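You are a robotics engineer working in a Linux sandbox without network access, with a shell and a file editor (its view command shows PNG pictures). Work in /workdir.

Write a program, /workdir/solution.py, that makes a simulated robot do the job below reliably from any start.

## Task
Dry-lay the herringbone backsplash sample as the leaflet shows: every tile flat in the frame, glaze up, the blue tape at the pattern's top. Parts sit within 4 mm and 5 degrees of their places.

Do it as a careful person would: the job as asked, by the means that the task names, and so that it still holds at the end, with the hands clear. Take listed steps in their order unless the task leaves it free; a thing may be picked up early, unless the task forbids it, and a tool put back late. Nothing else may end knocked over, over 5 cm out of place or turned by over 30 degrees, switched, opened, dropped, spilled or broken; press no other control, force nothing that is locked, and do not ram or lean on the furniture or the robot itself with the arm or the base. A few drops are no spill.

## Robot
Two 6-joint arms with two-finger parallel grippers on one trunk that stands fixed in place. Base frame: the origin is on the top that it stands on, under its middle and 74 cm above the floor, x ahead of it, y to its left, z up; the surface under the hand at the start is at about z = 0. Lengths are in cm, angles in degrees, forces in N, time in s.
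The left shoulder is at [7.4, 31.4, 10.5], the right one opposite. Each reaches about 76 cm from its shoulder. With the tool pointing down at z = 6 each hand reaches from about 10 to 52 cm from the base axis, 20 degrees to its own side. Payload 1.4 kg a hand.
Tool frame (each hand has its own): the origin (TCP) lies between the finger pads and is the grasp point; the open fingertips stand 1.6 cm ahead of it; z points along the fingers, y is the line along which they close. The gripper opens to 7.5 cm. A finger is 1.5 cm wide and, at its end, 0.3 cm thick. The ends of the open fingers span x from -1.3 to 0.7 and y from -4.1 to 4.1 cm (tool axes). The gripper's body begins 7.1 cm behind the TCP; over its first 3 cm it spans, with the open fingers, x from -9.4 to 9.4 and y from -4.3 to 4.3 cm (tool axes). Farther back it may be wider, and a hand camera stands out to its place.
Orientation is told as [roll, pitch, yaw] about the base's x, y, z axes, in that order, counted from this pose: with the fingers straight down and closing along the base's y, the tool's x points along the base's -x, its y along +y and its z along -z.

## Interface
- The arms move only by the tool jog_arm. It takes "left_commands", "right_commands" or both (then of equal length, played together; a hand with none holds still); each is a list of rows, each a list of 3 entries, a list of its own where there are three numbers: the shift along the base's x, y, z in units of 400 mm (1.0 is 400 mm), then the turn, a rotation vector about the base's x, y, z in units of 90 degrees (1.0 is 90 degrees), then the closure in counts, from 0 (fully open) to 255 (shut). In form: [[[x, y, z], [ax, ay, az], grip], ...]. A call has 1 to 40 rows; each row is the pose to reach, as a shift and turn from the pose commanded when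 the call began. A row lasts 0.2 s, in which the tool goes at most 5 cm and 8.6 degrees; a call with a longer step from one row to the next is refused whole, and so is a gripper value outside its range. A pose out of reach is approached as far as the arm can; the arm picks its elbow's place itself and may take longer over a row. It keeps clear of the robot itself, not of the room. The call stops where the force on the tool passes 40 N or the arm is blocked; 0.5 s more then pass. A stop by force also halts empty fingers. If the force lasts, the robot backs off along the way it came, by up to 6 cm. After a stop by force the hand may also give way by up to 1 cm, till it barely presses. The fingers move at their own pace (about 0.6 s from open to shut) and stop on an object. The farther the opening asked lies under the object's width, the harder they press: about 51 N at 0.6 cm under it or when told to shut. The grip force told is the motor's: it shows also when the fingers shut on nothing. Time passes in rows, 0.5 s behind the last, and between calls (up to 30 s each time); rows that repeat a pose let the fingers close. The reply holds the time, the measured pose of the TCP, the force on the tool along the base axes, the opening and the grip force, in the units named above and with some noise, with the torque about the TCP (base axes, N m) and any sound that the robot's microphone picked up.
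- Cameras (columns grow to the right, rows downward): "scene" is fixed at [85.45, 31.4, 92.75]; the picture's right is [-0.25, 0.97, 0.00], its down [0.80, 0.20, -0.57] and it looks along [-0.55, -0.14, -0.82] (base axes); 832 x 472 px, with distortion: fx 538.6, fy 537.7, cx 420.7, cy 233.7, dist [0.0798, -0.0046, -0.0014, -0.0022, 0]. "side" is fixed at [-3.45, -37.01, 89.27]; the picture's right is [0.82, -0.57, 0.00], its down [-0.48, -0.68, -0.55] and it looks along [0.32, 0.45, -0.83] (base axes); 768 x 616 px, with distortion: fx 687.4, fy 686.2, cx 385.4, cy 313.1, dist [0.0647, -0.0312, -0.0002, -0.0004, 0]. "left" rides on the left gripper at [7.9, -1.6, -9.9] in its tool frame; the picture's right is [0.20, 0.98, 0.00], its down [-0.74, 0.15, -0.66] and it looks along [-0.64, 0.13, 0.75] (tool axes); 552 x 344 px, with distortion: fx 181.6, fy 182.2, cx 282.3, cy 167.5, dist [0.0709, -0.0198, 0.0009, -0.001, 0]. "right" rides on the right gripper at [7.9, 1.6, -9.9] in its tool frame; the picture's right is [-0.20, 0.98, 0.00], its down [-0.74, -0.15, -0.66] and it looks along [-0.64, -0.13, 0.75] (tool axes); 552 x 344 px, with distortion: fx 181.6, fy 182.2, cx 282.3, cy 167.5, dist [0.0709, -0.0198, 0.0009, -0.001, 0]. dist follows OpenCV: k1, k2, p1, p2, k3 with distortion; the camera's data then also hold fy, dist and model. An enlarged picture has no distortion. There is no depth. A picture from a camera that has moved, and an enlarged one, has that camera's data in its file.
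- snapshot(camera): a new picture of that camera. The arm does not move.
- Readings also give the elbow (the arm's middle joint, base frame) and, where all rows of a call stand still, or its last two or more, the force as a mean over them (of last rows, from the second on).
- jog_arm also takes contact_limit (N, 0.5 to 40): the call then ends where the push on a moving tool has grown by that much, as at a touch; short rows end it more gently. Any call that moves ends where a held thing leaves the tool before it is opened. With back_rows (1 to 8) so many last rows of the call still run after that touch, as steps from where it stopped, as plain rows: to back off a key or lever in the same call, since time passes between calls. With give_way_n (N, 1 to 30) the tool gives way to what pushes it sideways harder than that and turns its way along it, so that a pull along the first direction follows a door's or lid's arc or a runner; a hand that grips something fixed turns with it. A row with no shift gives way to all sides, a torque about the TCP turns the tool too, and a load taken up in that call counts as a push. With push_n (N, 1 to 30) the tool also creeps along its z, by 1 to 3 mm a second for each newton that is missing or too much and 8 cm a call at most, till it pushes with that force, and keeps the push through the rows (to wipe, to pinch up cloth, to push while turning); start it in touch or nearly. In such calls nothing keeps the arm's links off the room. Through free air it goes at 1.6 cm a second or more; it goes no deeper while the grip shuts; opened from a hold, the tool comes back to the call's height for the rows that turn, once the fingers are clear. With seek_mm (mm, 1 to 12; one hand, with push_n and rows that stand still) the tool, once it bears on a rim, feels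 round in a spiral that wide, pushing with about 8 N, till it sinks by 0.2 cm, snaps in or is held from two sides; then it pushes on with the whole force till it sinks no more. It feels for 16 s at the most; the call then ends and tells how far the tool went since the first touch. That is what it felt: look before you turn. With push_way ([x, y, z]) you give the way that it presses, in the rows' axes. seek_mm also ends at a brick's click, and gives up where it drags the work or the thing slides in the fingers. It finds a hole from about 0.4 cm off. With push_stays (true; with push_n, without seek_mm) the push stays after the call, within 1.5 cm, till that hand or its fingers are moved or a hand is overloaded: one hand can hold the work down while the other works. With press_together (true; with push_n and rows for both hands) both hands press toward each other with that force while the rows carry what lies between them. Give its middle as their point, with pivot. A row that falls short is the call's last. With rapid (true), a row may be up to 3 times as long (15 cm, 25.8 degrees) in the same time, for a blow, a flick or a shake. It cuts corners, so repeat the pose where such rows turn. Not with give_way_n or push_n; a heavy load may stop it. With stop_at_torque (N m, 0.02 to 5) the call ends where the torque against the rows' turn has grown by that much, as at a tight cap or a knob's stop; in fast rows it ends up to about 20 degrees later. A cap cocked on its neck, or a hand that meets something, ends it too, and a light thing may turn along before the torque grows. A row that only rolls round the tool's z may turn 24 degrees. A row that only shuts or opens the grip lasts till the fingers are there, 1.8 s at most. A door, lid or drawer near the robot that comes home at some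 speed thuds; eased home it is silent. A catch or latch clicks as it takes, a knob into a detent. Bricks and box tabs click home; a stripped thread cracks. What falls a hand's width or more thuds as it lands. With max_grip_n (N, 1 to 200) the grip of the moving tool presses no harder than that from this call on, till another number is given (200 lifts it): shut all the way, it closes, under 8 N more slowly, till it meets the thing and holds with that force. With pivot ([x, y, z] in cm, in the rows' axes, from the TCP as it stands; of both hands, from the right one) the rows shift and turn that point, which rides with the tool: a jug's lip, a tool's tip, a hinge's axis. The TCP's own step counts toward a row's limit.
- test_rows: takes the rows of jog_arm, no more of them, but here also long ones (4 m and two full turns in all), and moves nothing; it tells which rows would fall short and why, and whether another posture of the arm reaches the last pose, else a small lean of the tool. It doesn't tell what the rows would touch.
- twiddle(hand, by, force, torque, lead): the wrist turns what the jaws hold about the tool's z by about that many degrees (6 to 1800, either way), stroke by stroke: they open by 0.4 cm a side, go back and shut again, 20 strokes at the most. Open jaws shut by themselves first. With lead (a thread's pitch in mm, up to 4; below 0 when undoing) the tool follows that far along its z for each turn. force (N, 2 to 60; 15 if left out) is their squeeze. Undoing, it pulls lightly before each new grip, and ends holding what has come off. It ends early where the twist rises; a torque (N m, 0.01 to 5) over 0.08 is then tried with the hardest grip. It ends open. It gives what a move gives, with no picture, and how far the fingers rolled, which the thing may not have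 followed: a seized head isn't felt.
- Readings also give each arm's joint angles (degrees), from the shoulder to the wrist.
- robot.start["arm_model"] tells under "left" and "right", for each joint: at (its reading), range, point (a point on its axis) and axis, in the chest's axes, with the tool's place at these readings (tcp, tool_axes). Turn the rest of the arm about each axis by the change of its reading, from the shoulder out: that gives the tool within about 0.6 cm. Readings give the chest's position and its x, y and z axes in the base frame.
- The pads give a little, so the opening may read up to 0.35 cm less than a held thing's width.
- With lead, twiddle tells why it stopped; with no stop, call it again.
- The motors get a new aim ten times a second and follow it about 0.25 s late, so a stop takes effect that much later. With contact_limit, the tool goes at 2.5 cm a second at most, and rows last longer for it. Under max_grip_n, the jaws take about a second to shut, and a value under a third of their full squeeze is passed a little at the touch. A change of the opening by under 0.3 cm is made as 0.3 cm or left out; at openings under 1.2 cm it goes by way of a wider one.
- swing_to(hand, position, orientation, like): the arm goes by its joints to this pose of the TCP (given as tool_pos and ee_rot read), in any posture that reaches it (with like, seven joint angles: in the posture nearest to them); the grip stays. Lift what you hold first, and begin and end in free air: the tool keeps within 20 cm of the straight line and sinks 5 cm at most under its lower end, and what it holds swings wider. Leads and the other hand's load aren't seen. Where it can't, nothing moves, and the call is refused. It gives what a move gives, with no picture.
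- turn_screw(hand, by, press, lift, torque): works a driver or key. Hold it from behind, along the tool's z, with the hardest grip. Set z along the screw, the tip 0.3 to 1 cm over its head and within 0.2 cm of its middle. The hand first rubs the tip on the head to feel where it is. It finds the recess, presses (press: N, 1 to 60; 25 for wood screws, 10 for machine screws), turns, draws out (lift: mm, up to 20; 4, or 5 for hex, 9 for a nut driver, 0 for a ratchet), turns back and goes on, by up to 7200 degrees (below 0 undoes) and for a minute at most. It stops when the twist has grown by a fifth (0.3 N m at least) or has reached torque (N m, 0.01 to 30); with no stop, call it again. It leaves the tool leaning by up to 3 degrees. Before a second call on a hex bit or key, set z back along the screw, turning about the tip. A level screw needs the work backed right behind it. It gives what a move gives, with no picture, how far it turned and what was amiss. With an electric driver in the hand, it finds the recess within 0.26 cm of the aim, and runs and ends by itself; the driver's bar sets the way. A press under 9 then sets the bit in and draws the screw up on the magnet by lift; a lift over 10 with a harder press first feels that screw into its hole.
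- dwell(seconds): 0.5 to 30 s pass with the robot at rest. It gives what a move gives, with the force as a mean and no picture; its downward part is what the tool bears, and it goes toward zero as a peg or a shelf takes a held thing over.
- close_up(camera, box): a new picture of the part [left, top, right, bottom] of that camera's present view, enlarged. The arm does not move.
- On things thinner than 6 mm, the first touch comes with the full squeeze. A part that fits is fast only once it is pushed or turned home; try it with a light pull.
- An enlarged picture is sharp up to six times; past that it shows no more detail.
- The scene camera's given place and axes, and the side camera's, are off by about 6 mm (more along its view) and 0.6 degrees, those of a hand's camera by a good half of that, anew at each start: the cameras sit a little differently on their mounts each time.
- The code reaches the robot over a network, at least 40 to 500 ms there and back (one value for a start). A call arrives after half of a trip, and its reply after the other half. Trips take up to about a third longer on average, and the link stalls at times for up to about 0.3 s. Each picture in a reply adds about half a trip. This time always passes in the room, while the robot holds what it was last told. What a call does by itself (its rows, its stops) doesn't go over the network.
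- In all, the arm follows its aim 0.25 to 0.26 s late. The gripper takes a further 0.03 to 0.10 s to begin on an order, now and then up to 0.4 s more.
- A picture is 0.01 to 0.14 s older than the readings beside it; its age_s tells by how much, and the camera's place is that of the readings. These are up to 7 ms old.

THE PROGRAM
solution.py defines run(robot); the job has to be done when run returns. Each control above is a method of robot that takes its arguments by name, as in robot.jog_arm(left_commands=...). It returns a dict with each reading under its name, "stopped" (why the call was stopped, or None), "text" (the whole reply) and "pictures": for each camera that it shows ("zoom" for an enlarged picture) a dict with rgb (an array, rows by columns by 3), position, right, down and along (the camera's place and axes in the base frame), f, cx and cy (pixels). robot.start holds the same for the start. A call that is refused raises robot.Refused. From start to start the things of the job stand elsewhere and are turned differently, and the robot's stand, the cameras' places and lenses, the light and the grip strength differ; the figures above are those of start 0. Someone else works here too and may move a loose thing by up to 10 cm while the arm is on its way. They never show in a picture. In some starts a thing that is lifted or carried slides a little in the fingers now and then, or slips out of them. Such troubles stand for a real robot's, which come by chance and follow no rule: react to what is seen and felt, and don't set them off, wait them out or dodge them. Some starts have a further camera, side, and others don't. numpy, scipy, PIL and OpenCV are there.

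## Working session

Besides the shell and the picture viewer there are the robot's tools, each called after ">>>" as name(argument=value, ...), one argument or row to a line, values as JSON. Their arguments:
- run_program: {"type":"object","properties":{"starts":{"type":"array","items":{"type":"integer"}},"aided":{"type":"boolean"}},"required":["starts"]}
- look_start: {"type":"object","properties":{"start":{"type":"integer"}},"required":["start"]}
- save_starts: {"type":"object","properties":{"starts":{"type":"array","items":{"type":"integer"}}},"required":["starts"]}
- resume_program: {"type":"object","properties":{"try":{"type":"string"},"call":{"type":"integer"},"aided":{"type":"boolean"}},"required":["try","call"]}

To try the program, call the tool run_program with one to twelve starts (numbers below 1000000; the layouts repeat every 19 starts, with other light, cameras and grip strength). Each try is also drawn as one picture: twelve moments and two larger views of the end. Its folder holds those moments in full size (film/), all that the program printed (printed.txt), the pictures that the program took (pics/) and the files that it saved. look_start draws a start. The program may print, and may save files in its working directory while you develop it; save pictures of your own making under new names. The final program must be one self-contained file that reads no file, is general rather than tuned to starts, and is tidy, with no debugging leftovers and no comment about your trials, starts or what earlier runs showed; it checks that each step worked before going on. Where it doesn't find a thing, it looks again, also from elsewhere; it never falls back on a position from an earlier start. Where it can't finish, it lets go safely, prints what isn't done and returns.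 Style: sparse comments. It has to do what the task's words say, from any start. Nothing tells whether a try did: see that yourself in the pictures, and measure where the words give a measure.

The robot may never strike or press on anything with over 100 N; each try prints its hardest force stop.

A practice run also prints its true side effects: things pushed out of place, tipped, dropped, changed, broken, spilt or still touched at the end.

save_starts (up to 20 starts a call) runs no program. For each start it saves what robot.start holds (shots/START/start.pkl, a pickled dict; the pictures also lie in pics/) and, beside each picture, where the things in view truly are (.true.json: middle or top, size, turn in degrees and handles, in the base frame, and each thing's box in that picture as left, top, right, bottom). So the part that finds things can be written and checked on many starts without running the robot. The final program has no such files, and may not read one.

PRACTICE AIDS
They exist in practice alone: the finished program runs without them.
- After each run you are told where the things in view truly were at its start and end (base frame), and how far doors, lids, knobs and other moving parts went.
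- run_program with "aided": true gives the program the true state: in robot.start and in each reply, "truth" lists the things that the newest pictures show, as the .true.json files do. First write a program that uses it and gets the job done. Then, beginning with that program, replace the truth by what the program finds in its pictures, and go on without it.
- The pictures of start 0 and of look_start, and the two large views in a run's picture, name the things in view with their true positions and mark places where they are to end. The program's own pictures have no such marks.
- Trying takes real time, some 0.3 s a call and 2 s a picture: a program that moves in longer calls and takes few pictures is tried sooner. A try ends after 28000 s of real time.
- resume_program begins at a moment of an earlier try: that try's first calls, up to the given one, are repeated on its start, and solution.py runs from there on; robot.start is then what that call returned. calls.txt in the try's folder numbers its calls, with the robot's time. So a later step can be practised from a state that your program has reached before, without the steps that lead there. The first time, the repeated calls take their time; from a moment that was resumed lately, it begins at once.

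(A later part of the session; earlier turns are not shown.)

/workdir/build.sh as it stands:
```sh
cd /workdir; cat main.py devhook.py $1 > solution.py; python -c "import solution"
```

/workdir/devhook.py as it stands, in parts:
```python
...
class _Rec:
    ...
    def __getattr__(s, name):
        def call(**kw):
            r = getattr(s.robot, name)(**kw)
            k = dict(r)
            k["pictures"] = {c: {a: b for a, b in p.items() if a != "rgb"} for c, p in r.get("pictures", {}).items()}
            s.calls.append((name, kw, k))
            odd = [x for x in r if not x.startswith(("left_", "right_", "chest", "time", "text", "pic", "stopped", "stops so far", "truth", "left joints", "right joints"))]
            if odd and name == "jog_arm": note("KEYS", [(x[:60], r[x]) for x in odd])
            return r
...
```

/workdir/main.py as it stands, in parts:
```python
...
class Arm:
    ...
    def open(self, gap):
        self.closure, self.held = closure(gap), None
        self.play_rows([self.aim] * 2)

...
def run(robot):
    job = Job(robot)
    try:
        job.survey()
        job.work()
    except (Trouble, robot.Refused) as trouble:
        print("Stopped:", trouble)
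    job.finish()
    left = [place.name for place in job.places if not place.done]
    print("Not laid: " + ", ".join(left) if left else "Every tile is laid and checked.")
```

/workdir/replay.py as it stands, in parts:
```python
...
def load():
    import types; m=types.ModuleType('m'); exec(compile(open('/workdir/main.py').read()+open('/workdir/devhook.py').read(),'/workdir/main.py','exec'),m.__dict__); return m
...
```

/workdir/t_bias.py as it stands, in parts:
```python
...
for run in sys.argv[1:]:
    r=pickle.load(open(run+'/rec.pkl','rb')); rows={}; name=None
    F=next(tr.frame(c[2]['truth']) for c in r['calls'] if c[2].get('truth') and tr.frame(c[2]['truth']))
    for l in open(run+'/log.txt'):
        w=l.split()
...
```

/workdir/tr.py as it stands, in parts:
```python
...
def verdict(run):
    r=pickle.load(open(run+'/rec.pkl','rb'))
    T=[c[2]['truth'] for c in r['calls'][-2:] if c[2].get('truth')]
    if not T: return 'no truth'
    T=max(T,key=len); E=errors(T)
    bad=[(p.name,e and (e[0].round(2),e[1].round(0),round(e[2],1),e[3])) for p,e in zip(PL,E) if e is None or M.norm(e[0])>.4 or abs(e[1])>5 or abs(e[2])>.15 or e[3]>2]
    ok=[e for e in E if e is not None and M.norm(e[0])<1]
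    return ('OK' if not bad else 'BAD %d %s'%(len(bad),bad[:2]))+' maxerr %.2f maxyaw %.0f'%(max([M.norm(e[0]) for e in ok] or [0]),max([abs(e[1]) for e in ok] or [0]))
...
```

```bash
            share = self.bench.settle(tile, views, True)
            note("settle", share, tile.flat, tile.afloat, tile.T[:3, 3], tile.T[:2, 2], diff(tile.T, before) * [1, 1, 1, 57, 57, 57])
            if share < (.7 if tile.T[2, 3] < ON_BOARD + .3 else .5):
                self.bench.forget(tile)
                raise Trouble("it is no longer there")
            if not arm.can(target(tile.T), 1) or norm(diff(target(tile.T), T)[3:]) > 25 * DEG:
                raise Trouble("it lies otherwise than it did")
        return arm.as_modelled(views[-1], tile.T)

    def pick(self, arm, tile, grasp):
        shape = tile.shape
        spare = np.clip(self.finger_room(tile, grasp) / 2 - .15, .22, .8 if tile.flat else .55)
        arm.closure = closure(shape.width + 2 * spare)
        T = self.approach(arm, tile, lambda T: T @ grasp)
        arm.hover(T @ raised(grasp, 1), .1)
        short = arm.move(T @ grasp, .3)
        if short > .25:
            raise Trouble("the fingers met something")
        arm.open(0)
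        note("grip", arm.side, arm.gap, shape.width, arm.squeeze, "short", short)
        if not shape.width - .45 < arm.gap < shape.width + .3:
            raise Trouble("the fingers missed it")
        self.bench.forget(tile)
        arm.hold(Tile(shape, inv(grasp)))
        arm.see_held()
        arm.rise(2.5)

    def stroke(self, arm, tip, path):
        """Runs a fingertip slowly along a path that begins in free air."""
        arm.hover(pose(p=path[0]) @ tip, .08)
        reads = [arm.aim]
        for point in path[1:]:
            reads += arm.line(reads[-1], arm.reading(pose(p=point) @ tip), .3)
            reads.append(reads[-1])
        arm.play_rows(reads[1:])
        note("stroked", arm.force, diff(arm.read, reads[-1])[:3])
        arm.rise(3)

    def presser(self, spot, way):
        """An arm, and the tool's pose about a fingertip, for pressing on a spot and drawing it that way."""
        for arm, lean, heading in itertools.product(sorted(self.arms, key=lambda arm: norm(arm.foot - spot[:2])),
                                                    (5, 14, 22, 30, 38), (0, 35, -35, 70, -70, 105, -105)):
            out = spot[:2] - arm.foot
            tip = planar(0, 0, 0, np.arctan2(out[1], out[0]) + heading * DEG) @ DOWN
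            tip = tip @ pose(turn([0, -lean * DEG, 0])) @ pose(p=(-.62, 0, -TIP))
            if arm.takes(pose(p=spot) @ tip, 6) and arm.can(pose(p=spot + [*way, -.6]) @ tip):
                return arm, tip
        raise Trouble("neither hand reaches it")

    def draw_out(self, tile):
        """Drags a tile that the fingers can't take: onto the board, toward an arm and into the open."""
        bench, point, slope = self.bench, np.zeros(3), tile.T[:2, 2] / max(.2, norm(tile.T[:2, 2]))
        overhangs = tile.overhangs()
        if not tile.flat:
            depth = min(1, .05 * tile.shape.area)
            inset = tile.edges[:, :3] + depth * tile.edges[:, 3:6]
            inset = inset[outside(tile.shape.outline, inset) < -.95 * depth]
            point = inset[(apply(tile.T, inset)[:, 2] * (1 if overhangs else -1)).argmax()]
        tipped = tipped_up if overhangs else np.copy
        flat = tipped(tile.T)
        home = min((arm.foot for arm in self.arms), key=lambda foot: norm(foot - flat[:2, 3]))
        rim = apply(levelled(flat, apply(flat, point)[2] - .7), tile.edges[::3, :3])

        def worth(way):
            path = bench.room(rim + np.linspace(.25, 1, 4)[:, None, None] * [*way, 0], tile).min(1)
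            spill = max(0, outside(bench.board(), flat[:2, 3] + way) + 2) if flat[2, 3] > THICK + .4 else 0
            return 4 * min(path.min(), .3) + min(path[-1], 2) + (-.3 if overhangs else .3) * slope @ way \
                - 2 * spill - .2 * abs(norm(flat[:2, 3] + way - home) - 32)

        way = max((reach * way for reach in (2.5, 4, 5.5) for way in COMPASS[::5]), key=worth)
        note("draw", overhangs, tile.T[:3, 3], tile.T[:2, 2], apply(tile.T, point), apply(flat, point), way)
        arm, tip = self.presser(apply(tile.T, point), way)
        self.use(arm)
        arm.open(0)
        T = self.approach(arm, tile, lambda T: pose(p=apply(T, point)) @ tip)
        down = apply(tipped(T), point) - [0, 0, PRESS]
        tile.T = nudge(tipped(tile.T), np.r_[way, 0, 0, 0, 0])
        bench.forget(tile)
        self.stroke(arm, tip, [apply(T, point) + [0, 0, .4], apply(T, point), down, down + [*way, 0]])

    def steer(self, arm, goal):
        """Looks; returns the corners' errors, the tool pose for the goal and how far the tile has slid."""
        view, slid = arm.see_held()
        if agreement(self.bench.locate([view]), self.bench.frame) < .5:
            self.follow_frame()
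            raise Trouble("the frame is not where it was")
        now, outline = view.T @ inv(arm.mount) @ arm.held.T, arm.held.shape.outline
        error = apply(now, outline) - apply(goal, outline)
        note("steer", diff(now, goal) * [1, 1, 1, 57, 57, 57], norm(error[:, :2]).max(), "slid", slid, "F", arm.force[2])
        return error, arm.as_modelled(view, goal @ inv(arm.held.T)), slid

    def headroom(self, held, goal):
        """How far above its place a tile has to stay for the fingertips to clear what lies around."""
        tips = apply(goal @ inv(held.T), [(x, s * (held.shape.width / 2 + y), TIP)
                                          for x in (-.8, 0, .9) for y in (.15, .8) for s in (-1, 1)])
        return max(.1, (self.bench.height(tips, 0, self.bench.laid()) - tips[:, 2]).max() + .08)

    def lay(self, arm, place):
        held, bench = arm.held, self.bench
        goal = min(self.goals(place, inv(held.T), 0), key=lambda T: abs(arm.solve(T @ inv(held.T))[5]))
        arm.travel(raised(goal @ inv(held.T), 2.2))
        T = self.steer(arm, goal)[1]
        shift = bench.roomiest(held.shape, goal) @ inv(goal)
        note("shift", diff(shift @ goal, goal) * [1, 1, 1, 57, 57, 57])
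        goal, T, sidesteps = shift @ goal, shift @ T, [.12, -.24]
        for attempt in range(9):
            arm.hover(raised(T, 1.35), .08)
            error, T, _ = self.steer(arm, goal)
            if norm(error[:, :2]).max() > .08 + .015 * attempt:
                continue
            lift = self.headroom(held, goal)
            arm.move(raised(T, lift), .3)
            error, T, slid = self.steer(arm, goal)
            caught = slid > .12 or error[:, 2].max() > lift + .3
            if norm(error[:, :2]).max() < .13 + .015 * attempt and not caught:
                break
            if caught and not sidesteps and norm(error[:, :2]).max() < .3 and place.troubles > 1:
                break
            arm.move(raised(T, 1.5), .5)
            if caught and sidesteps:
                shift = pose(p=sidesteps.pop(0) * T[:3, 0] * [1, 1, 0])
                goal, T = shift @ goal, shift @ T
            elif caught:
                self.blocked = True
                raise Trouble("it doesn't go in")
        else:
            raise Trouble("the hand doesn't settle over the place")
        note("release", attempt, lift, arm.force)
        arm.open(held.shape.width + .5)
        place.tile = Tile(held.shape, goal)
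        arm.move(raised(arm.tool(), 3) @ pose(p=(1.5, 0, 0)), 1)
        place.done = self.inspect(place, [arm.look()], .2)[0]

    def inspect(self, place, views, limit):
        """Whether a tile lies flat in its place, and how well the views show it."""
        bench, tile = self.bench, place.tile
        share = agreement(bench.locate(views, [tile]), tile)
        up = bench.astray(place, tile)[:, 2]
        tile.flat = np.ptp(up) < .4 and abs(up.mean()) < .35
        if tile.flat:
            tile.T = levelled(tile.T, LAID)
            share = agreement(bench.locate(views, [tile], True), tile)
        side = bench.astray(place, tile)[:, :2]
        note("LAID", place.name, len(views), share, side.mean(0), norm(side).max(), up)
        return tile.flat and share > .75 and norm(side).max() < limit, share

    def correct(self, place):
        """Looks at a doubtful tile, and nudges it home or counts it as loose again."""
        bench, tile = self.bench, place.tile
        for limit in (.24, .27, .3, .33, .35):
            place.done, share = self.inspect(place, self.views_of(tile.T[:3, 3], self.arms[0]), limit)
            if place.done:
                return
            if share < .6 or not self.mend(place):
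                break
        place.done = tile.flat and share > .6 and norm(bench.astray(place, tile)).max() < .36
        if not place.done:
            bench.forget(tile)
            if share > .6:
                bench.loose.append(tile)
            raise Trouble("it doesn't lie in its place")

    def mend(self, place):
        """Pushes a tile home by the edge that stands out most. Returns whether there is one."""
        bench, tile, arm = self.bench, place.tile, self.arms[0]
        E = tile.edges
        P, ways = apply(tile.T, E[:, :3]), E[:, 3:6] @ tile.T[:3, :3].T * [1, 1, 0]
        error = bench.astray(place, tile, E[:, :3])
        need = -(error * ways).sum(1)
        lane = P[:, None] + np.linspace(-1.2, 0, 4)[:, None] * ways[:, None]
        z = bench.height(lane, .45 if not tile.flat else 0, bench.tiles(tile)).max(1) + .25
        z = z if tile.flat else np.maximum(z, LAID + .15)
        worth = np.where(P[:, 2] > z + .25, need + .4 * error[:, 2], -1)
        if worth.max() < .1:
            return False
        weights = np.exp(worth / .08) * (ways @ ways[worth.argmax()] > .8)
        i = norm(P - weights @ P / weights.sum()).argmin()
        i = i if worth[i] > 0 else worth.argmax()
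        spot, way = np.r_[P[i, :2], z[i]], ways[i] / norm(ways[i])
        tip = self.pusher(arm, spot, way)
        note("mend", tile.flat, spot, way, need[i], error[i, 2])
        arm.open(0)
        arm.travel(pose(p=spot - .5 * way + [0, 0, 2.2]) @ tip)
        view = arm.look()
        bench.locate([view])
        spot = arm.as_modelled(view, pose(p=spot))[:3, 3]
        start, length = spot - .5 * way, max(need[i], 0) + (.08 if tile.flat else .45)
        tile.T = nudge(tile.T, np.r_[way * max(need[i], 0) / 2, 0, 0, 0])
        self.stroke(arm, tip, [np.r_[start[:2], P[i, 2] + .3], start, spot + length * way])
        return True

    def pusher(self, arm, spot, way):
        """The tool's pose about the leading point of its shut fingers, for pushing that way."""
        for heading, lean in itertools.product((90, -90, 180, 60, -60, 120, -120, 150, -150), (0, 5, 10)):
            R = planar(0, 0, 0, np.arctan2(way[1], way[0]) + heading * DEG) @ DOWN @ pose(turn([0, -lean * DEG, 0]))
            x, y, _ = way @ R[:3, :3]
            tip = R @ pose(p=(-.62 * np.clip(3 * x, -1, 1), -.33 * np.clip(3 * y, -1, 1), -TIP))
            if arm.takes(pose(p=spot) @ tip, 5):
                return tip
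        raise Trouble("the hand can't push there")

    def stage(self, arm, place=None):
        """Sets the held tile down, if possible so that the laying hand can take it."""
        held, main = arm.held, self.arms[0]
        grasps = self.laying_grasps(place) if place else []
        grasps = [grasp for pitch, grasp in grasps if pitch == grasps[0][0]]

        def cost(points):
            stretch = sum(np.maximum(0, np.abs(norm(points - foot) - 30) - 10) for foot in (arm.foot, main.foot))
            shunned = sum(np.maximum(0, 10 - norm(points - point)) for point in self.avoided)
            return stretch + 3 * shunned + .1 * norm(points - arm.tool()[:2, 3])

        spots = self.bench.free_spots(held.shape, cost)[:1500]
        handy = (spot for spot in spots if any(main.takes(spot @ grasp, 10) for grasp in grasps))
        spot = next((spot for spot in itertools.chain(handy, spots) if arm.takes(spot @ inv(held.T))), None)
        if spot is None:
            raise Trouble("there is no room to set it down")
        note("stage", spot[:3, 3], yaw_of(spot) / DEG)
        arm.travel(raised(spot @ inv(held.T), 1.5))
        arm.see_held()
        short = arm.move(raised(spot @ inv(held.T), .15), .4)
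        slid = arm.see_held()[1]
        note("staged", short, slid)
        if short > .45 or slid > .6:
            self.avoided.append(spot[:2, 3])
            raise Trouble("something lies under it")
        arm.open(held.shape.width + 1)
        self.bench.loose.append(Tile(held.shape, spot))
        arm.rise(3)

    def can_lay(self, arm, place):
        if arm is not self.arms[0] or self.blocked or place.tile or arm.held.shape is not place.shape:
            return False
        depths = -apply(inv(arm.held.T), [(-.6, 0, TIP), (.7, 0, TIP)])[:, 2]
        return depths.max() < .66 + .02 * place.steps and self.goals(place, inv(arm.held.T), 0)

    def fetch(self, place):
        """Picks a tile up for this place; troubles lead to other grasps."""
        tile = self.find(place.shape)
        if tile.T[2, 3] > FLOOR and norm(self.bench.astray(place, tile)[:, :2]).max() < (.5, 1.6)[place.troubles % 2]:
            self.bench.loose.remove(tile)
            place.tile = tile
            return
        plans = list(itertools.islice(self.plans(tile, place), place.troubles // 2 * 3 + 1))
        note("PICK", place.name, plans and plans[-1][0].side, tile.T[:3, 3], tile.flat)
        if plans and (place.troubles % 4 > 1 or not tile.overhangs()) and place.troubles % 6 < 5:
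            self.pick(plans[-1][0], tile, plans[-1][1])
        else:
            self.draw_out(tile)

    def recover(self):
        """Frees the hand after a step has gone wrong."""
        arm = self.busy
        if arm.held and arm.gap < arm.held.shape.width - .6:
            self.bench.lost[arm.held.shape], arm.held = arm.tool() @ arm.held.T, None
        if not arm.held and arm.gap > 2.5:
            arm.open(min(7.5, arm.gap + .4))
        arm.rise(max(.5, CARRY - arm.tool()[2, 3]))

    def review(self, limit):
        """Looks the whole sample over, and reopens the places whose tiles are in doubt."""
        bench = self.bench
        views = [view for y in (5, -5) for view in self.views_of(apply(bench.frame.T, (0, y, 0)), self.arms[0])]
        marks = bench.locate(views, bench.laid())
        if agreement(marks, bench.frame) < .5:
            self.follow_frame()
            raise Trouble("the frame is not where it was")
        for place in self.places:
            if place.tile:
                error, share = bench.astray(place, place.tile), agreement(marks, place.tile)
                side, up = norm(error[:, :2]), error[:, 2]
                note("final", place.name, share, error[:, :2].mean(0), side.max(), up.min(), up.max())
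                place.done = share > .7 and side.max() < limit and np.ptp(up) < .4 and up.mean() < .35
                if place.done:
                    place.tile.T = levelled(place.tile.T, LAID)
        self.blocked = False

    def step(self, place):
        arm = self.busy
        if arm.held:
            self.lay(arm, place) if self.can_lay(arm, place) else self.stage(arm, place)
        elif self.blocked:
            self.review(.22)
        elif place.tile:
            self.correct(place)
        else:
            self.fetch(place)

    def work(self):
        """Works on the first place that isn't done, until a review finds none."""
        reviews, shaken = 0, False
        while True:
            place = next((place for place in self.places if not place.done), None)
            if place and place.steps > 30 or reviews > 4:
                raise Trouble("it keeps going wrong")
            try:
                if shaken:
                    shaken = False
                    self.recover()
                if place:
                    place.steps += 1
                    self.step(place)
                else:
                    reviews += 1
                    self.review(.33 + .015 * reviews)
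                    if all(place.done for place in self.places):
                        return
            except (Trouble, self.robot.Refused) as trouble:
                note("TROUBLE", trouble)
                shaken = True
                if place:
                    place.troubles += 1

    def finish(self):
        """Sets down what is still held and takes the hands away."""
        for _ in range(3):
            try:
                self.recover()
                if self.busy.held:
                    self.stage(self.busy)
                for arm in self.arms:
                    self.park(arm)
                return
            except (Trouble, self.robot.Refused) as trouble:
                print("While clearing up:", trouble)


EOF
python e1.py && cat > e2.py <<'EOF'
from ed import Ed
e=Ed()
e.rep('''    def can(self, T, margin=3):
        q = self.solve(T)
        if q is None or q[2] < 14 * DEG:
            return False
        return (np.minimum(q - self.limits[:, 0], self.limits[:, 1] - q) > margin * DEG).all() and self.clear(q)
''','''    def can(self, T, margin=3, spare=3):
        """Whether T is in reach, with a margin to the joints' ends (degrees) and room to spare (mm)."""
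        q = self.solve(T)
        if q is None or q[2] < (11 + min(margin, 3)) * DEG:
            return False
        ends = np.minimum(q - self.limits[:, 0], self.limits[:, 1] - q)
        return ends.min() > margin * DEG and self.clear(q, spare)

    def takes(self, T, margin=3):
        return self.can(T, margin) and self.can(raised(T, 1.1))
''')
e.rep('''    def clear(self, q):
        """Whether the arm keeps off''','''    def clear(self, q, spare=1):
        """Whether the arm keeps off''')
e.rep("apart(P, (0, 0)) + 1.3) < 6.3:","apart(P, (0, 0)) + 1.3) < 6 + spare / 10:")
e.rep("return apart(joints[:4], (0, 0)) > 8.5 and (self.obstacles is None or self.obstacles(T))",
      "return apart(joints[:4], (0, 0)) > 8.2 + spare / 10 and (not self.obstacles or self.obstacles(T, spare / 10))")
e.rep('''    def clear(self, T):
        """Whether a hand at T keeps off the bench and the leaflet behind the frame."""
        x, y, z = apply(inv(self.T) @ T, HAND).T
        return z.min() > 3.2 and not ((np.abs(x) < 24) & (y > 19 + .45 * z)).any()''','''    def clear(self, T, spare):
        """Whether a hand at T keeps off the bench and the leaflet behind the frame."""
        x, y, z = apply(inv(self.T) @ T, HAND).T
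        return z.min() > 2.9 + spare and not ((np.abs(x) < 24) & (y > 19.3 - spare + .45 * z)).any()''')
e.rep("if not arm.can(target(tile.T), 1) or","if not arm.can(target(tile.T), 1, 0) or")
e.rep('''    def find_fingers(self''','''    def hold(self, tile):
        self.held, tile.anchor, tile.slack = tile, tile.T, np.array([.5, .05, .2, .6 * DEG, 3 * DEG, .6 * DEG])

    def see_held(self):
        """Looks at the held tile; returns the view and how far the tile has moved in the fingers."""
        view, held = self.look(), self.held
        own, before = copy.copy(view), held.corners()
        own.T = self.mount
        share = agreement(fit_edges([own], [held], (.25, .12, .08)))
        if share < .8:
            trials = []
            for x, pitch in itertools.product((-1, 0, 1), np.radians([-24, -12, 0, 12, 24])):
                trial = Tile(held.shape, pose(turn([0, pitch, 0]), (x, 0, TIP)) @ pose(p=(0, 0, -TIP)) @ held.anchor)
                trial.slack = held.slack * [2, 1, 1, 3, 3, 3]
                trials.append((agreement(fit_edges([own], [trial], (.6, .3, .15, .08))), trial.T))
            best, T = max(trials, key=lambda trial: trial[0])
            if best > share + .08:
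                share, held.T, held.anchor = best, T, T
        note("held", share, "tip", (inv(held.shape.pinch) @ inv(held.T))[:3] @ (0, 0, TIP, 1), "rpy", Rotation.from_matrix((inv(held.shape.pinch) @ inv(held.T))[:3, :3]).as_euler("xyz", degrees=True))
        if share < .5:
            raise Trouble("the tile is not seen in the fingers")
        view.hand = view.hand | view.cover(inv(self.mount) @ held.T, [held.shape.solid], .015)
        return view, norm(held.corners() - before).max()

    def find_fingers(self''')
e.rep("def edge_marks(view, body, reach, hidden=None, edges=None):","def edge_marks(view, body, reach, edges=None):")
e.rep("view.shows(uv, view.hand if hidden is None else hidden)","view.shows(uv)")
e.rep('''    def shows(self, uv, hidden, border=5):''','''    def shows(self, uv, border=5):''')
e.rep("(hidden[v, u] == 0)","(self.hand[v, u] == 0)")
e.rep("self.shows(grown, self.hand, 0)","self.shows(grown, 0)")
e.rep("view.shows(uv, view.hand) &","view.shows(uv) &")
e.rep('''            view.T = pose()
''','''            view.T, view.hand = pose(), 0 * view.hand
''')
e.rep("edge_marks(view, hand, reach, 0 * view.hand, E)","edge_marks(view, hand, reach, E)")
e.rep('''    def patches(self''','''    def blobs_at(self, tile):
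        return [blob for blob in self.blobs() if blob.colour == tile.shape.colour and blob.miss(tile.T) < 2.2]

    def gains(self, colour, known, centre):
        """How much better each pixel is explained as a further tile's glaze, and as its side."""
        shade = cv2.GaussianBlur(self.shades[..., int(colour == "white")], (0, 0), .8)
        near = self.cover(inv(self.T), [np.c_[centre[:2] + 9 * COMPASS, np.full(120, FLOOR)]], 0) > 0
        seen = (shade > .55 * np.percentile(shade[near], 98)) if near.any() else shade > np.inf
        expected = self.cover(inv(self.T), known, 0)
        maybe, surely = cv2.dilate(expected, np.ones((4, 4))), cv2.erode(expected, np.ones((4, 4)))
        gains = np.dstack([np.where(seen, 1. - maybe, -1), np.where(seen, -1., surely)]) * (1 - self.hand[..., None])
        return np.pad(cv2.GaussianBlur(gains, (0, 0), 1)[1:-1, 1:-1], ((1, 1), (1, 1), (0, 0)))

    def patches(self''')
e.rep('''def frame_edges():''','''def tipped_up(T):
    """The pose of a tile that overhangs the board when it is tipped flat about the board's edge."""
    n, base = T[:3, 2], apply(T, (0, 0, -THICK))
    axis = cross(n, np.array([0, 0, 1.])) / max(.01, norm(n[:2]))
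    downhill = cross(n, axis)
    pivot = base + downhill * np.clip((BOARD_TOP - base[2]) / min(downhill[2], -.01), -6, 6)
    R = turn(axis * np.arccos(n[2]))
    return pose(R, pivot - R @ pivot) @ T


def frame_edges():''')
e.save()
EOF
python e2.py; python - <<'E'
s=open('/workdir/devhook.py').read()
s=s.replace("frame=j.frame.T, loose=[(t.shape.colour, round(t.shape.area, 1), t.T, t.shape.outline) for t in j.loose]","frame=j.bench.frame.T, loose=[(t.shape.colour, round(t.shape.area, 1), t.T, t.shape.outline) for t in j.bench.loose]")
open('/workdir/devhook.py','w').write(s)
E
python - <<'E'
import sys; sys.path.insert(0,'/workdir')
import main as M, numpy as np
np.set_printoptions(precision=2,suppress=True)
T=M.pose(M.turn([0,.4,0]),(0,0,1.6)); print(T[:3,2], M.tipped_up(T))
sh=[]; P=[M.Place(n,c,sh) for n,c in M.PATTERN]
for s in sh: print(s.colour,round(s.area),s.shifts,s.pinch[:3,3])
E
python replay.py runs/018_start13 66 | cut -c1-220
```

```text
[0.39 0.   0.92] [[ 1.    0.    0.   -0.34]
 [ 0.    1.    0.    0.  ]
 [-0.    0.    1.    1.9 ]
 [ 0.    0.    0.    1.  ]]
teal 22 [0] [-0.34 -0.77 -0.  ]
teal 13 [0] [-0.42  0.42  0.  ]
white 11 [0] [-0.   -0.56  0.  ]
teal 23 [0] [-0.42 -0.98 -0.  ]
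teal 47 [0, 2, 4] [-0.14  0.14  0.  ]
white 59 [0, 2, -2, 4] [0.11 0.11 0.  ]
white 71 [0, 2, -2, 4, -4] [0. 0. 0.]
white 35 [0, 2] [-0.19 -0.19  0.  ]
teal 46 [0, 2, 4] [-0.1  0.1  0. ]
teal 11 [0] [0.   0.56 0.  ]
6 fingers left [ 0.01 -0.2   0.23  0.   -0.    0.  ] 0.97
31 fingers right [-0.22  0.03  0.64 -0.   -0.    0.  ] 0.84
50 spots 7 [6, 3, 8, 4, 8, 7, 2]
50 frame [ 61.06 -25.87] 359 502
50 frame [ 33.76 -25.63] 1781 2110
63 spots 13 [4, 6, 3, 5, 8, 2, 2, 4, 8, 2, 7, 2, 2]
63 survey 14 [0.98, 1.0, 1.0, 1.0, 1.0, 1.0, 1.0, 1.0, 1.0, 1.0, 1.0, 1.0, 1.0, 1.0, 0.85] afloat 0.71
63 survey 14 [0.98, 1.0, 1.0, 1.0, 1.0, 1.0, 1.0, 1.0, 1.0, 1.0, 1.0, 1.0, 1.0, 1.0, 0.67] afloat 0.68
63 PICK teal top right corner right [ 38.14 -59.27   1.89] True
65 recognise [((1.07), 22, (1.9)), ((0.82), 23, (1.9))]
65 settle 1.0 True 0.06 [ 38.08 -59.34   1.9 ] [ 0. -0.] [-0.06 -0.07  0.01 -0.   -0.01  0.18]
cpu 8
```

```bash
cd /workdir && cat > lg.py <<'E'
import sys,re,glob,pickle,collections,numpy as np,tr
# usage: lg.py RUNPREFIX [maxlines]
mx=int(sys.argv[2]) if len(sys.argv)>2 else 14
for d in sorted(glob.glob('runs/'+sys.argv[1]+'*'),key=lambda d:int(d.split('start')[1])):
    try: L=open(d+'/log.txt').read().split('\n')
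    except Exception: print('=====',d,'no log'); continue
    r=pickle.load(open(d+'/rec.pkl','rb'))
    hard=[c[2]['stops so far'] for c in r['calls'] if 'stops so far' in c[2]]
    s=int(d.split('start')[1])
    print('=====',d,'L%d'%(s%19),tr.verdict(d)[:200],'calls',len(r['calls']),hard[-1:] or '',open(d+'/printed.txt').read().strip()[-60:].replace('Every tile is laid and checked.','.'),
      'stagings',sum(' stage ' in l for l in L),'att',''.join(l.split()[2] for l in L if ' release ' in l))
    out=[]
    for i,l in enumerate(L):
        w=l.split()
        if len(w)<2 or w[0]=='cpu': continue
        if w[1] in('TROUBLE','draw','rescan','mend','hunt','DROP') or not w[0].isdigit(): out.append(l[:150])
        elif w[1]=='KEYS': out.append(l[:12]+l[70:150]) if not any('KEYS' in o for o in out[-1:]) else 0
        elif w[1]=='survey' and 'survey' not in L[i+1] and (w[2]!='14' or float(w[-1])>.5): out.append(' '.join(w[:3]+w[-5:]))
    print('\n'.join('  '+o for o in out[:mx]+(['... %d more'%(len(out)-mx)] if len(out)>mx else [])))
E
sh build.sh; cat ev_survey.py | head -30
```

```text
import sys,numpy as np
from replay import *
from t_det import truth,kind
AREA={'pent':21.8,'TL':12.7,'wtri':11.1,'R1':23.1,'L1':47.1,'W1':59.1,'W2':71.0,'W4':35.1,'L3':45.8,'stri':11.1}
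def report(m,d,s):
    tr=truth(s%19); f=[t for t in tr if t['name']=='tile sample frame'][0]
    G=m.planar(*f['centre'][:2],0,np.radians(f['yaw']))@m.inv(m.levelled(d['frame'],0))
    out=[]; left=[t for t in tr if kind(t)]
    for col,area,T,P in d['loose']:
        T=G@T; t=min(left,key=lambda t:m.norm(T[:2,3]-t['centre'][:2])); Y=m.planar(0,0,0,np.radians(t['yaw']))
        q=m.apply(m.inv(Y)@T,np.r_[P,P-[0,0,1]]); c=m.apply(Y,(q.max(0)+q.min(0))/2); e=c-t['centre']; tilt=np.degrees(np.arccos(min(1,T[2,2])))
        if abs(AREA[kind(t)]-area)>.15 or np.abs(e).max()>.13 or abs(tilt-t['tilt'])>1.5: out.append(f"{kind(t)}{'' if abs(AREA[kind(t)]-area)<.15 else ' WRONG'+str(area)} {t['centre']} e{e} tilt {tilt:.0f}/{t['tilt']}")
    print('  ',len(d['loose']),'gauge',G[:2,3],*out,sep=' | ')
if __name__=='__main__':
  for r in sys.argv[1:]:
    m=load(); m.Job.finish=lambda s:None
    if hasattr(m.Job,'work'): m.Job.work=lambda s:None
    try: m.run(Replay(r))
    except End: pass
    print(r,*m._LOG,sep='\n   ')
    if m._DUMP: report(m,m._DUMP[0],int(r.split('start')[1]))
```

>>> run_program(
  starts=[0,2,13,3,7,9],
  aided=true,
)

```text
start 0: the program ran to its end; ended at 1046 s after 691 calls; force stops 0; side effects: none; picture: runs/019_start0/film.png
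truly, at the start (base frame, cm): tile sample frame middle [29.5, 19.5, 2.1], turned -90.0 degrees; white triangle tile middle [23.1, 60.5, 1.4], turned -31.0 degrees; teal triangle tile middle [48.9, 53.1, 0.9], turned -140.0 degrees; teal cut tile middle [35.3, -20.6, 1.4], turned 140.0 degrees; white cut tile middle [33.5, 42.7, 1.4], turned -90.0 degrees; teal cut tile middle [33.5, -2.4, 1.4], turned -90.0 degrees; teal cut tile middle [41.5, 0.1, 1.4], turned -90.0 degrees; white whole tile middle [25.5, 42.7, 1.4], turned -90.0 degrees; teal cut tile middle [15.3, 43.4, 1.4], turned 55.0 degrees; teal cut tile middle [46.4, -11.7, 1.4], turned -98.0 degrees; white whole tile middle [25.5, -3.7, 1.4], turned -90.0 degrees; teal cut tile middle [13.7, -2.0, 1.4], turned -149.0 degrees; white cut tile middle [41.5, 40.2, 1.4], turned -90.0 degrees; teal triangle tile middle [14.2, -16.3, 1.4], turned 153.0 degrees; teal triangle tile middle [37.1, 57.4, 1.4], turned 107.0 degrees; tile parts board middle [29.5, 19.5, 0.5], turned -90.0 degrees
truly, at the end (base frame, cm): tile sample frame middle [29.5, 19.5, 2.1], turned -90.0 degrees; white triangle tile middle [41.9, 14.3, 3.0], turned 45.0 degrees; teal triangle tile middle [40.6, 28.7, 3.0], turned -45.0 degrees; teal cut tile middle [38.8, 10.2, 3.0], turned -45.0 degrees; white cut tile middle [38.3, 17.9, 3.0], turned 45.0 degrees; teal cut tile middle [28.7, 27.5, 3.0], turned -45.0 degrees; teal cut tile middle [25.2, 9.8, 3.0], turned -45.0 degrees; white whole tile middle [25.5, 42.7, 1.4], turned -90.0 degrees; teal cut tile middle [35.7, 27.6, 3.0], turned -45.0 degrees; teal cut tile middle [32.2, 9.7, 3.0], turned -45.0 degrees; white whole tile middle [31.3, 17.9, 3.0], turned 45.0 degrees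; teal cut tile middle [16.2, -2.1, 1.4], turned -175.0 degrees; white cut tile middle [18.9, 19.4, 3.0], turned 45.0 degrees; teal triangle tile middle [14.2, -16.3, 1.4], turned 153.0 degrees; teal triangle tile middle [37.1, 57.4, 1.4], turned 107.0 degrees; tile parts board middle [29.5, 19.5, 0.5], turned -90.0 degrees
Stopped: it keeps going wrong
Not laid: teal lower left, white lower whole, teal bottom triangle, teal bottom right corner

start 2: the program ran to its end; ended at 896 s after 575 calls; force stops 0; side effects: none; picture: runs/019_start2/film.png
truly, at the start (base frame, cm): tile sample frame middle [29.5, 14.5, 2.1], turned -90.0 degrees; white triangle tile middle [18.4, 55.2, 1.4], turned -13.0 degrees; teal triangle tile middle [48.8, 51.9, 0.9], turned -120.0 degrees; teal cut tile middle [33.5, -19.7, 1.4], turned -90.0 degrees; white cut tile middle [33.5, 37.7, 1.4], turned -90.0 degrees; teal cut tile middle [33.5, -7.4, 1.4], turned -90.0 degrees; teal cut tile middle [41.5, -4.9, 1.4], turned -90.0 degrees; white whole tile middle [23.8, 40.9, 1.4], turned 119.0 degrees; teal cut tile middle [13.4, 42.1, 1.4], turned -81.0 degrees; teal cut tile middle [43.8, -17.1, 1.4], turned -90.0 degrees; white whole tile middle [25.5, -8.7, 1.4], turned -90.0 degrees; teal cut tile middle [15.1, -5.2, 1.4], turned 103.0 degrees; white cut tile middle [41.5, 35.2, 1.4], turned -90.0 degrees; teal triangle tile middle [-2.1, -14.6, 0.5], turned 171.0 degrees; teal triangle tile middle [30.6, 57.6, 1.4], turned -43.0 degrees; tile parts board middle [29.5, 14.5, 0.5], turned -90.0 degrees
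truly, at the end (base frame, cm): tile sample frame middle [29.5, 14.5, 2.1], turned -90.0 degrees; white triangle tile middle [41.9, 9.3, 3.0], turned 45.0 degrees; teal triangle tile middle [18.7, 5.1, 3.0], turned 135.0 degrees; teal cut tile middle [38.7, 5.3, 3.0], turned -45.0 degrees; white cut tile middle [38.4, 12.8, 3.0], turned 45.0 degrees; teal cut tile middle [28.8, 22.4, 3.0], turned -45.0 degrees; teal cut tile middle [25.1, 4.8, 3.0], turned -45.0 degrees; white whole tile middle [31.3, 12.7, 3.0], turned -135.0 degrees; teal cut tile middle [35.8, 22.4, 3.0], turned -45.0 degrees; teal cut tile middle [32.1, 4.8, 3.0], turned -45.0 degrees; white whole tile middle [24.2, 12.9, 3.0], turned 45.0 degrees; teal cut tile middle [22.0, 22.0, 3.0], turned -45.0 degrees; white cut tile middle [18.8, 14.4, 3.0], turned 45.0 degrees; teal triangle tile middle [40.5, 23.8, 3.0], turned -45.0 degrees; teal triangle tile middle [17.2, 19.8, 3.0], turned -45.0 degrees; tile parts board middle [29.5, 14.5, 0.5], turned -90.0 degrees
Every tile is laid and checked.

start 13: the program ran to its end; ended at 1114 s after 682 calls; force stops 0; side effects: none; picture: runs/019_start13/film.png
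truly, at the start (base frame, cm): tile sample frame middle [34.5, -25.5, 2.1], turned -90.0 degrees; white triangle tile middle [30.0, 13.9, 1.4], turned 48.0 degrees; teal triangle tile middle [52.5, 7.7, 1.4], turned 79.0 degrees; teal cut tile middle [38.5, -59.7, 1.4], turned -90.0 degrees; white cut tile middle [38.5, -2.3, 1.4], turned -90.0 degrees; teal cut tile middle [38.5, -47.4, 1.4], turned -90.0 degrees; teal cut tile middle [46.5, -44.9, 1.4], turned -90.0 degrees; white whole tile middle [30.5, -2.3, 1.4], turned -90.0 degrees; teal cut tile middle [22.5, -3.6, 1.4], turned -90.0 degrees; teal cut tile middle [49.4, -57.4, 1.4], turned -130.0 degrees; white whole tile middle [30.5, -48.7, 1.4], turned -90.0 degrees; teal cut tile middle [15.8, -42.4, 1.2], turned 0.0 degrees; white cut tile middle [46.5, -4.8, 1.4], turned -90.0 degrees; teal triangle tile middle [18.0, -59.4, 1.4], turned -114.0 degrees; teal triangle tile middle [41.7, 15.4, 1.4], turned -170.0 degrees; tile parts board middle [34.5, -25.5, 0.5], turned -90.0 degrees
truly, at the end (base frame, cm): tile sample frame middle [34.5, -25.5, 2.1], turned -90.0 degrees; white triangle tile middle [46.9, -30.7, 3.0], turned 44.0 degrees; teal triangle tile middle [23.4, -34.9, 3.0], turned 135.0 degrees; teal cut tile middle [43.7, -34.7, 3.0], turned -45.0 degrees; white cut tile middle [43.3, -27.2, 3.0], turned 44.0 degrees; teal cut tile middle [40.6, -17.6, 3.0], turned -45.0 degrees; teal cut tile middle [29.9, -35.3, 3.0], turned -45.0 degrees; white whole tile middle [29.1, -27.2, 3.0], turned -135.0 degrees; teal cut tile middle [33.6, -17.6, 3.0], turned -45.0 degrees; teal cut tile middle [37.0, -35.3, 3.0], turned -45.0 degrees; white whole tile middle [36.1, -27.3, 3.0], turned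 44.0 degrees; teal cut tile middle [26.8, -18.1, 3.0], turned -45.0 degrees; white cut tile middle [23.9, -25.5, 3.0], turned 45.0 degrees; teal triangle tile middle [45.4, -16.2, 3.0], turned -45.0 degrees; teal triangle tile middle [22.1, -20.3, 3.0], turned -45.0 degrees; tile parts board middle [34.5, -25.5, 0.5], turned -90.0 degrees
Every tile is laid and checked.

start 3: the program ran to its end; ended at 1153 s after 564 calls; force stops 0; side effects: none; picture: runs/019_start3/film.png
truly, at the start (base frame, cm): tile sample frame middle [34.5, 14.5, 2.1], turned -90.0 degrees; white triangle tile middle [7.5, 43.2, 0.5], turned -73.0 degrees; teal triangle tile middle [46.8, 56.5, 1.4], turned 178.0 degrees; teal cut tile middle [38.5, -19.7, 1.4], turned -90.0 degrees; white cut tile middle [38.5, 37.7, 1.4], turned -90.0 degrees; teal cut tile middle [38.5, -7.4, 1.4], turned -90.0 degrees; teal cut tile middle [46.5, -4.9, 1.4], turned -90.0 degrees; white whole tile middle [30.6, 40.4, 1.4], turned 94.0 degrees; teal cut tile middle [20.4, 36.1, 1.4], turned 52.0 degrees; teal cut tile middle [46.5, -15.3, 1.4], turned -90.0 degrees; white whole tile middle [30.5, -8.7, 1.4], turned -90.0 degrees; teal cut tile middle [22.5, -6.8, 1.4], turned -90.0 degrees; white cut tile middle [46.5, 35.2, 1.4], turned -90.0 degrees; teal triangle tile middle [24.7, -26.0, 1.4], turned -156.0 degrees; teal triangle tile middle [36.2, 57.4, 1.4], turned -132.0 degrees; tile parts board middle [34.5, 14.5, 0.5], turned -90.0 degrees
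truly, at the end (base frame, cm): tile sample frame middle [34.5, 14.5, 2.1], turned -90.0 degrees; white triangle tile middle [46.8, 9.2, 3.0], turned 45.0 degrees; teal triangle tile middle [45.7, 23.9, 3.0], turned -46.0 degrees; teal cut tile middle [43.8, 5.3, 3.0], turned -45.0 degrees; white cut tile middle [43.2, 12.8, 3.0], turned 45.0 degrees; teal cut tile middle [33.7, 22.4, 3.0], turned -45.0 degrees; teal cut tile middle [30.2, 4.7, 3.0], turned -45.0 degrees; white whole tile middle [36.4, 12.9, 3.0], turned 45.0 degrees; teal cut tile middle [40.8, 22.4, 3.0], turned -45.0 degrees; teal cut tile middle [37.2, 4.8, 3.0], turned -45.0 degrees; white whole tile middle [29.3, 12.8, 3.0], turned 46.0 degrees; teal cut tile middle [26.9, 22.0, 3.0], turned -45.0 degrees; white cut tile middle [23.9, 14.3, 3.0], turned 45.0 degrees; teal triangle tile middle [23.6, 5.1, 3.0], turned 135.0 degrees; teal triangle tile middle [22.2, 19.8, 3.0], turned -45.0 degrees; tile parts board middle [34.5, 14.5, 0.5], turned -90.0 degrees
Every tile is laid and checked.

start 7: the program ran to its end; ended at 646 s after 290 calls; force stops 0; side effects: none; picture: runs/019_start7/film.png
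truly, at the start (base frame, cm): tile sample frame middle [34.5, 14.5, 2.1], turned -90.0 degrees; white triangle tile middle [19.0, 55.0, 1.4], turned -19.0 degrees; teal triangle tile middle [49.6, 46.4, 1.4], turned -165.0 degrees; teal cut tile middle [36.9, -27.3, 1.4], turned -114.0 degrees; white cut tile middle [38.5, 37.7, 1.4], turned -90.0 degrees; teal cut tile middle [38.5, -7.4, 1.4], turned -90.0 degrees; teal cut tile middle [46.5, -4.9, 1.4], turned -90.0 degrees; white whole tile middle [30.5, 37.7, 1.4], turned -90.0 degrees; teal cut tile middle [16.7, 37.3, 1.3], turned -80.0 degrees; teal cut tile middle [49.8, -16.2, 1.4], turned -144.0 degrees; white whole tile middle [30.5, -8.7, 1.4], turned -90.0 degrees; teal cut tile middle [22.5, -6.8, 1.4], turned -90.0 degrees; white cut tile middle [46.5, 35.2, 1.4], turned -90.0 degrees; teal triangle tile middle [20.9, -24.8, 1.4], turned -79.0 degrees; teal triangle tile middle [37.2, 58.2, 1.4], turned -153.0 degrees; tile parts board middle [34.5, 14.5, 0.5], turned -90.0 degrees
truly, at the end (base frame, cm): tile sample frame middle [34.5, 14.5, 2.1], turned -90.0 degrees; white triangle tile middle [46.9, 9.3, 3.0], turned 45.0 degrees; teal triangle tile middle [45.6, 23.6, 3.0], turned -45.0 degrees; teal cut tile middle [43.7, 5.3, 3.0], turned -45.0 degrees; white cut tile middle [38.5, 37.7, 1.4], turned -90.0 degrees; teal cut tile middle [38.5, -7.4, 1.4], turned -90.0 degrees; teal cut tile middle [46.5, -4.9, 1.4], turned -90.0 degrees; white whole tile middle [30.5, 37.7, 1.4], turned -90.0 degrees; teal cut tile middle [16.6, 37.3, 1.3], turned -81.0 degrees; teal cut tile middle [37.2, 4.8, 3.0], turned -45.0 degrees; white whole tile middle [30.5, -8.7, 1.4], turned -90.0 degrees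; teal cut tile middle [22.5, -6.8, 1.4], turned -90.0 degrees; white cut tile middle [47.9, 40.8, 1.4], turned -90.0 degrees; teal triangle tile middle [20.9, -24.8, 1.4], turned -79.0 degrees; teal triangle tile middle [37.2, 58.2, 1.4], turned -153.0 degrees; tile parts board middle [34.5, 14.5, 0.5], turned -90.0 degrees
Stopped: it keeps going wrong
Not laid: teal upper left, white top, teal lower right, teal middle left, white upper whole, white bottom, teal lower left, white lower whole, teal bottom triangle, teal bottom right corner

start 9: the program ran to its end; ended at 2040 s after 1144 calls; force stops 0; side effects: none; picture: runs/019_start9/film.png
truly, at the start (base frame, cm): tile sample frame middle [34.5, -25.5, 2.1], turned -90.0 degrees; white triangle tile middle [29.4, 18.0, 1.4], turned 107.0 degrees; teal triangle tile middle [54.2, 11.1, 0.8], turned -147.0 degrees; teal cut tile middle [38.5, -59.7, 1.4], turned -90.0 degrees; white cut tile middle [38.5, -2.3, 1.4], turned -90.0 degrees; teal cut tile middle [38.5, -47.4, 1.4], turned -90.0 degrees; teal cut tile middle [46.5, -44.9, 1.4], turned -90.0 degrees; white whole tile middle [30.5, -2.3, 1.4], turned -90.0 degrees; teal cut tile middle [22.5, -3.6, 1.4], turned -90.0 degrees; teal cut tile middle [48.1, -56.9, 1.4], turned -125.0 degrees; white whole tile middle [30.5, -48.7, 1.4], turned -90.0 degrees; teal cut tile middle [19.1, -45.5, 1.4], turned -47.0 degrees; white cut tile middle [46.5, -4.8, 1.4], turned -90.0 degrees; teal triangle tile middle [18.2, -62.5, 1.4], turned 27.0 degrees; teal triangle tile middle [40.6, 15.7, 1.4], turned 104.0 degrees; black bar pull middle [23.0, 55.0, 8.5], turned -95.0 degrees
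truly, at the end (base frame, cm): tile sample frame middle [34.5, -25.5, 2.1], turned -90.0 degrees; white triangle tile middle [29.4, 18.0, 1.4], turned 107.0 degrees; teal triangle tile middle [54.2, 11.1, 0.8], turned -147.0 degrees; teal cut tile middle [45.3, -34.8, 3.5], turned -45.0 degrees; white cut tile middle [38.5, -2.3, 1.4], turned -90.0 degrees; teal cut tile middle [38.5, -47.4, 1.4], turned -90.0 degrees; teal cut tile middle [46.5, -44.9, 1.4], turned -90.0 degrees; white whole tile middle [30.5, -2.3, 1.4], turned -90.0 degrees; teal cut tile middle [22.5, -3.6, 1.4], turned -90.0 degrees; teal cut tile middle [48.1, -56.9, 1.4], turned -125.0 degrees; white whole tile middle [30.5, -48.7, 1.4], turned -90.0 degrees; teal cut tile middle [19.1, -45.5, 1.4], turned -47.0 degrees; white cut tile middle [46.5, -4.8, 1.4], turned -90.0 degrees; teal triangle tile middle [18.2, -62.5, 1.4], turned 27.0 degrees; teal triangle tile middle [40.6, 15.7, 1.4], turned 104.0 degrees; black bar pull middle [23.0, 55.0, 8.5], turned -95.0 degrees
Stopped: it keeps going wrong
Not laid: teal top right corner, teal top left corner, white top triangle, teal upper right, teal upper left, white top, teal lower right, teal middle left, white upper whole, white bottom, teal lower left, white lower whole, teal bottom triangle, teal bottom right corner
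```

```bash
cd /workdir; python lg.py 019 12
```

```text
===== runs/019_start0 L0 BAD 4 [('teal lower left', None), ('white lower whole', (array([7.1 , 0.17]), np.float64(0.0), 0.0, 0))] maxerr 0.20 maxyaw 0 calls 691   lower whole, teal bottom triangle, teal bottom right corner stagings 19 att 1102301201
  108 draw True [47.52 53.5   1.46] [ 0.29 -0.05] [45.85 52.82  1.94] [45.55 52.87  1.9 ] [-5.5  0. ]
  130 rescan 0 1 [('teal', 13, array([42.74, 53.53,  1.96]), array([0., 0.]), (0.18))]
  397 mend True [26.74 18.17  2.78] [ 0.71 -0.71  0.  ] 0.13 -0.03
===== runs/019_start2 L2 OK maxerr 0.28 maxyaw 0 calls 575  . stagings 5 att 11211110200012
  486 draw True [48.12 52.39  1.4 ] [0.28 0.07] [46.79 51.17  1.88] [46.5 51.1  1.9] [-5.31 -1.42]
  509 rescan 0 2 [('teal', 13, array([43.04, 51.02,  1.96]), array([0., 0.]), (0.18))]
===== runs/019_start3 L3 OK maxerr 0.23 maxyaw 1 calls 564  . stagings 6 att 11110310011000

===== runs/019_start7 L7 BAD 10 [('teal upper left', None), ('white top', None)] maxerr 0.19 maxyaw 0 calls 290   lower whole, teal bottom triangle, teal bottom right corner stagings 4 att 1021
  111 TROUBLE the arm didn't get there
  112 KEYS [(' "row 1 (row 1: the arm can't take that pose from this posture; short by 0.0 cm 
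  127 TROUBLE the arm didn't get there
  223 draw True [14.58 36.47  1.78] [-0.23  0.  ] [16.74 32.98  2.31] [17.02 32.98  1.9 ] [5.31 1.42]
  223 TROUBLE neither hand reaches it
  225 draw True [14.58 36.47  1.78] [-0.23  0.  ] [16.74 32.98  2.31] [17.02 32.98  1.9 ] [5.31 1.42]
  225 TROUBLE neither hand reaches it
  227 draw True [14.58 36.47  1.78] [-0.23  0.  ] [16.74 32.98  2.31] [17.02 32.98  1.9 ] [5.31 1.42]
  227 TROUBLE neither hand reaches it
  229 draw True [14.58 36.47  1.78] [-0.23  0.  ] [16.74 32.98  2.31] [17.02 32.98  1.9 ] [5.31 1.42]
  229 TROUBLE neither hand reaches it
  231 draw True [14.58 36.47  1.78] [-0.23  0.  ] [16.74 32.98  2.31] [17.02 32.98  1.9 ] [5.31 1.42]
  ... 54 more
===== runs/019_start9 L9 BAD 14 [('teal top right corner', (array([ 1.51, -0.01]), np.float64(0.0), 0.5, 7)), ('teal top left corner', None)] maxerr 0.00 maxyaw 0 calls 1144   lower whole, teal bottom triangle, teal bottom right corner stagings 2 att 36
  63 survey 13 1.0, 1.0, 1.0] afloat 0.26
  97 TROUBLE it doesn't go in
  159 TROUBLE it doesn't go in
  232 mend False [ 46.04 -36.52   3.68] [0. 1. 0.] 0.18 0.68
  250 mend False [ 43.3  -31.45   3.68] [ 0.74 -0.68  0.  ] 0.32 0.45
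  266 mend False [ 46.66 -36.62   3.68] [0.08 1.   0.  ] 0.27 0.78
  283 mend False [ 45.84 -33.03   3.68] [-0.72 -0.69 -0.  ] 0.08 0.75
  299 mend False [ 46.01 -36.52   3.68] [0.03 1.   0.  ] 0.19 0.73
  309 TROUBLE it doesn't lie in its place
  320 mend False [ 43.06 -31.64   3.68] [ 0.72 -0.69  0.  ] 0.34 0.45
  337 mend False [ 45.95 -36.52   3.68] [0.01 1.   0.  ] 0.19 0.69
  357 mend False [ 43.24 -31.41   3.68] [ 0.73 -0.68  0.  ] 0.39 0.45
  ... 49 more
===== runs/019_start13 L13 OK maxerr 0.22 maxyaw 1 calls 682  . stagings 5 att 00112301111202
  140 mend True [ 44.33 -29.08   2.78] [ 0.7  -0.72 -0.  ] 0.2 -0.03
  358 TROUBLE it is no longer there
  370 rescan 0 8 [('white', 35, array([43.83,  0.96,  1.89]), array([-0.,  0.]), (0.0))]
  407 draw True [ 15.8  -42.55   1.81] [-0.14  0.  ] [ 19.58 -43.63   2.35] [ 19.75 -43.64   1.9 ] [ 5.31 -1.42]
  427 rescan 0 1 [('teal', 46, array([ 20.34, -43.55,   1.86]), array([-0., -0.]), (-0.06))]
  486 draw True [52.7   7.79  1.51] [ 0.48 -0.1 ] [51.49  8.03  2.21] [50.9   8.15  1.9 ] [-5.31  1.42]
  509 rescan 0 1 [('teal', 11, array([52.7 ,  7.62,  1.59]), array([ 0.31, -0.04]), (0.28))]
  509 draw True [52.7   7.62  1.59] [ 0.31 -0.04] [51.38  7.8   2.04] [51.03  7.84  1.9 ] [-5.31  1.42]
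  513 TROUBLE it is another tile
  524 rescan 0 2 [('teal', 11, array([40.54, 14.56,  1.9 ]), array([ 0., -0.]), (0.01))]
  567 draw True [52.32  7.71  1.91] [ 0.45 -0.07] [51.16  7.71  2.5 ] [50.54  7.8   1.9 ] [-5.31  1.42]
  589 rescan 0 1 [('teal', 13, array([53.17,  7.73,  1.37]), array([ 0.29, -0.02]), (0.08))]
  ... 2 more
```

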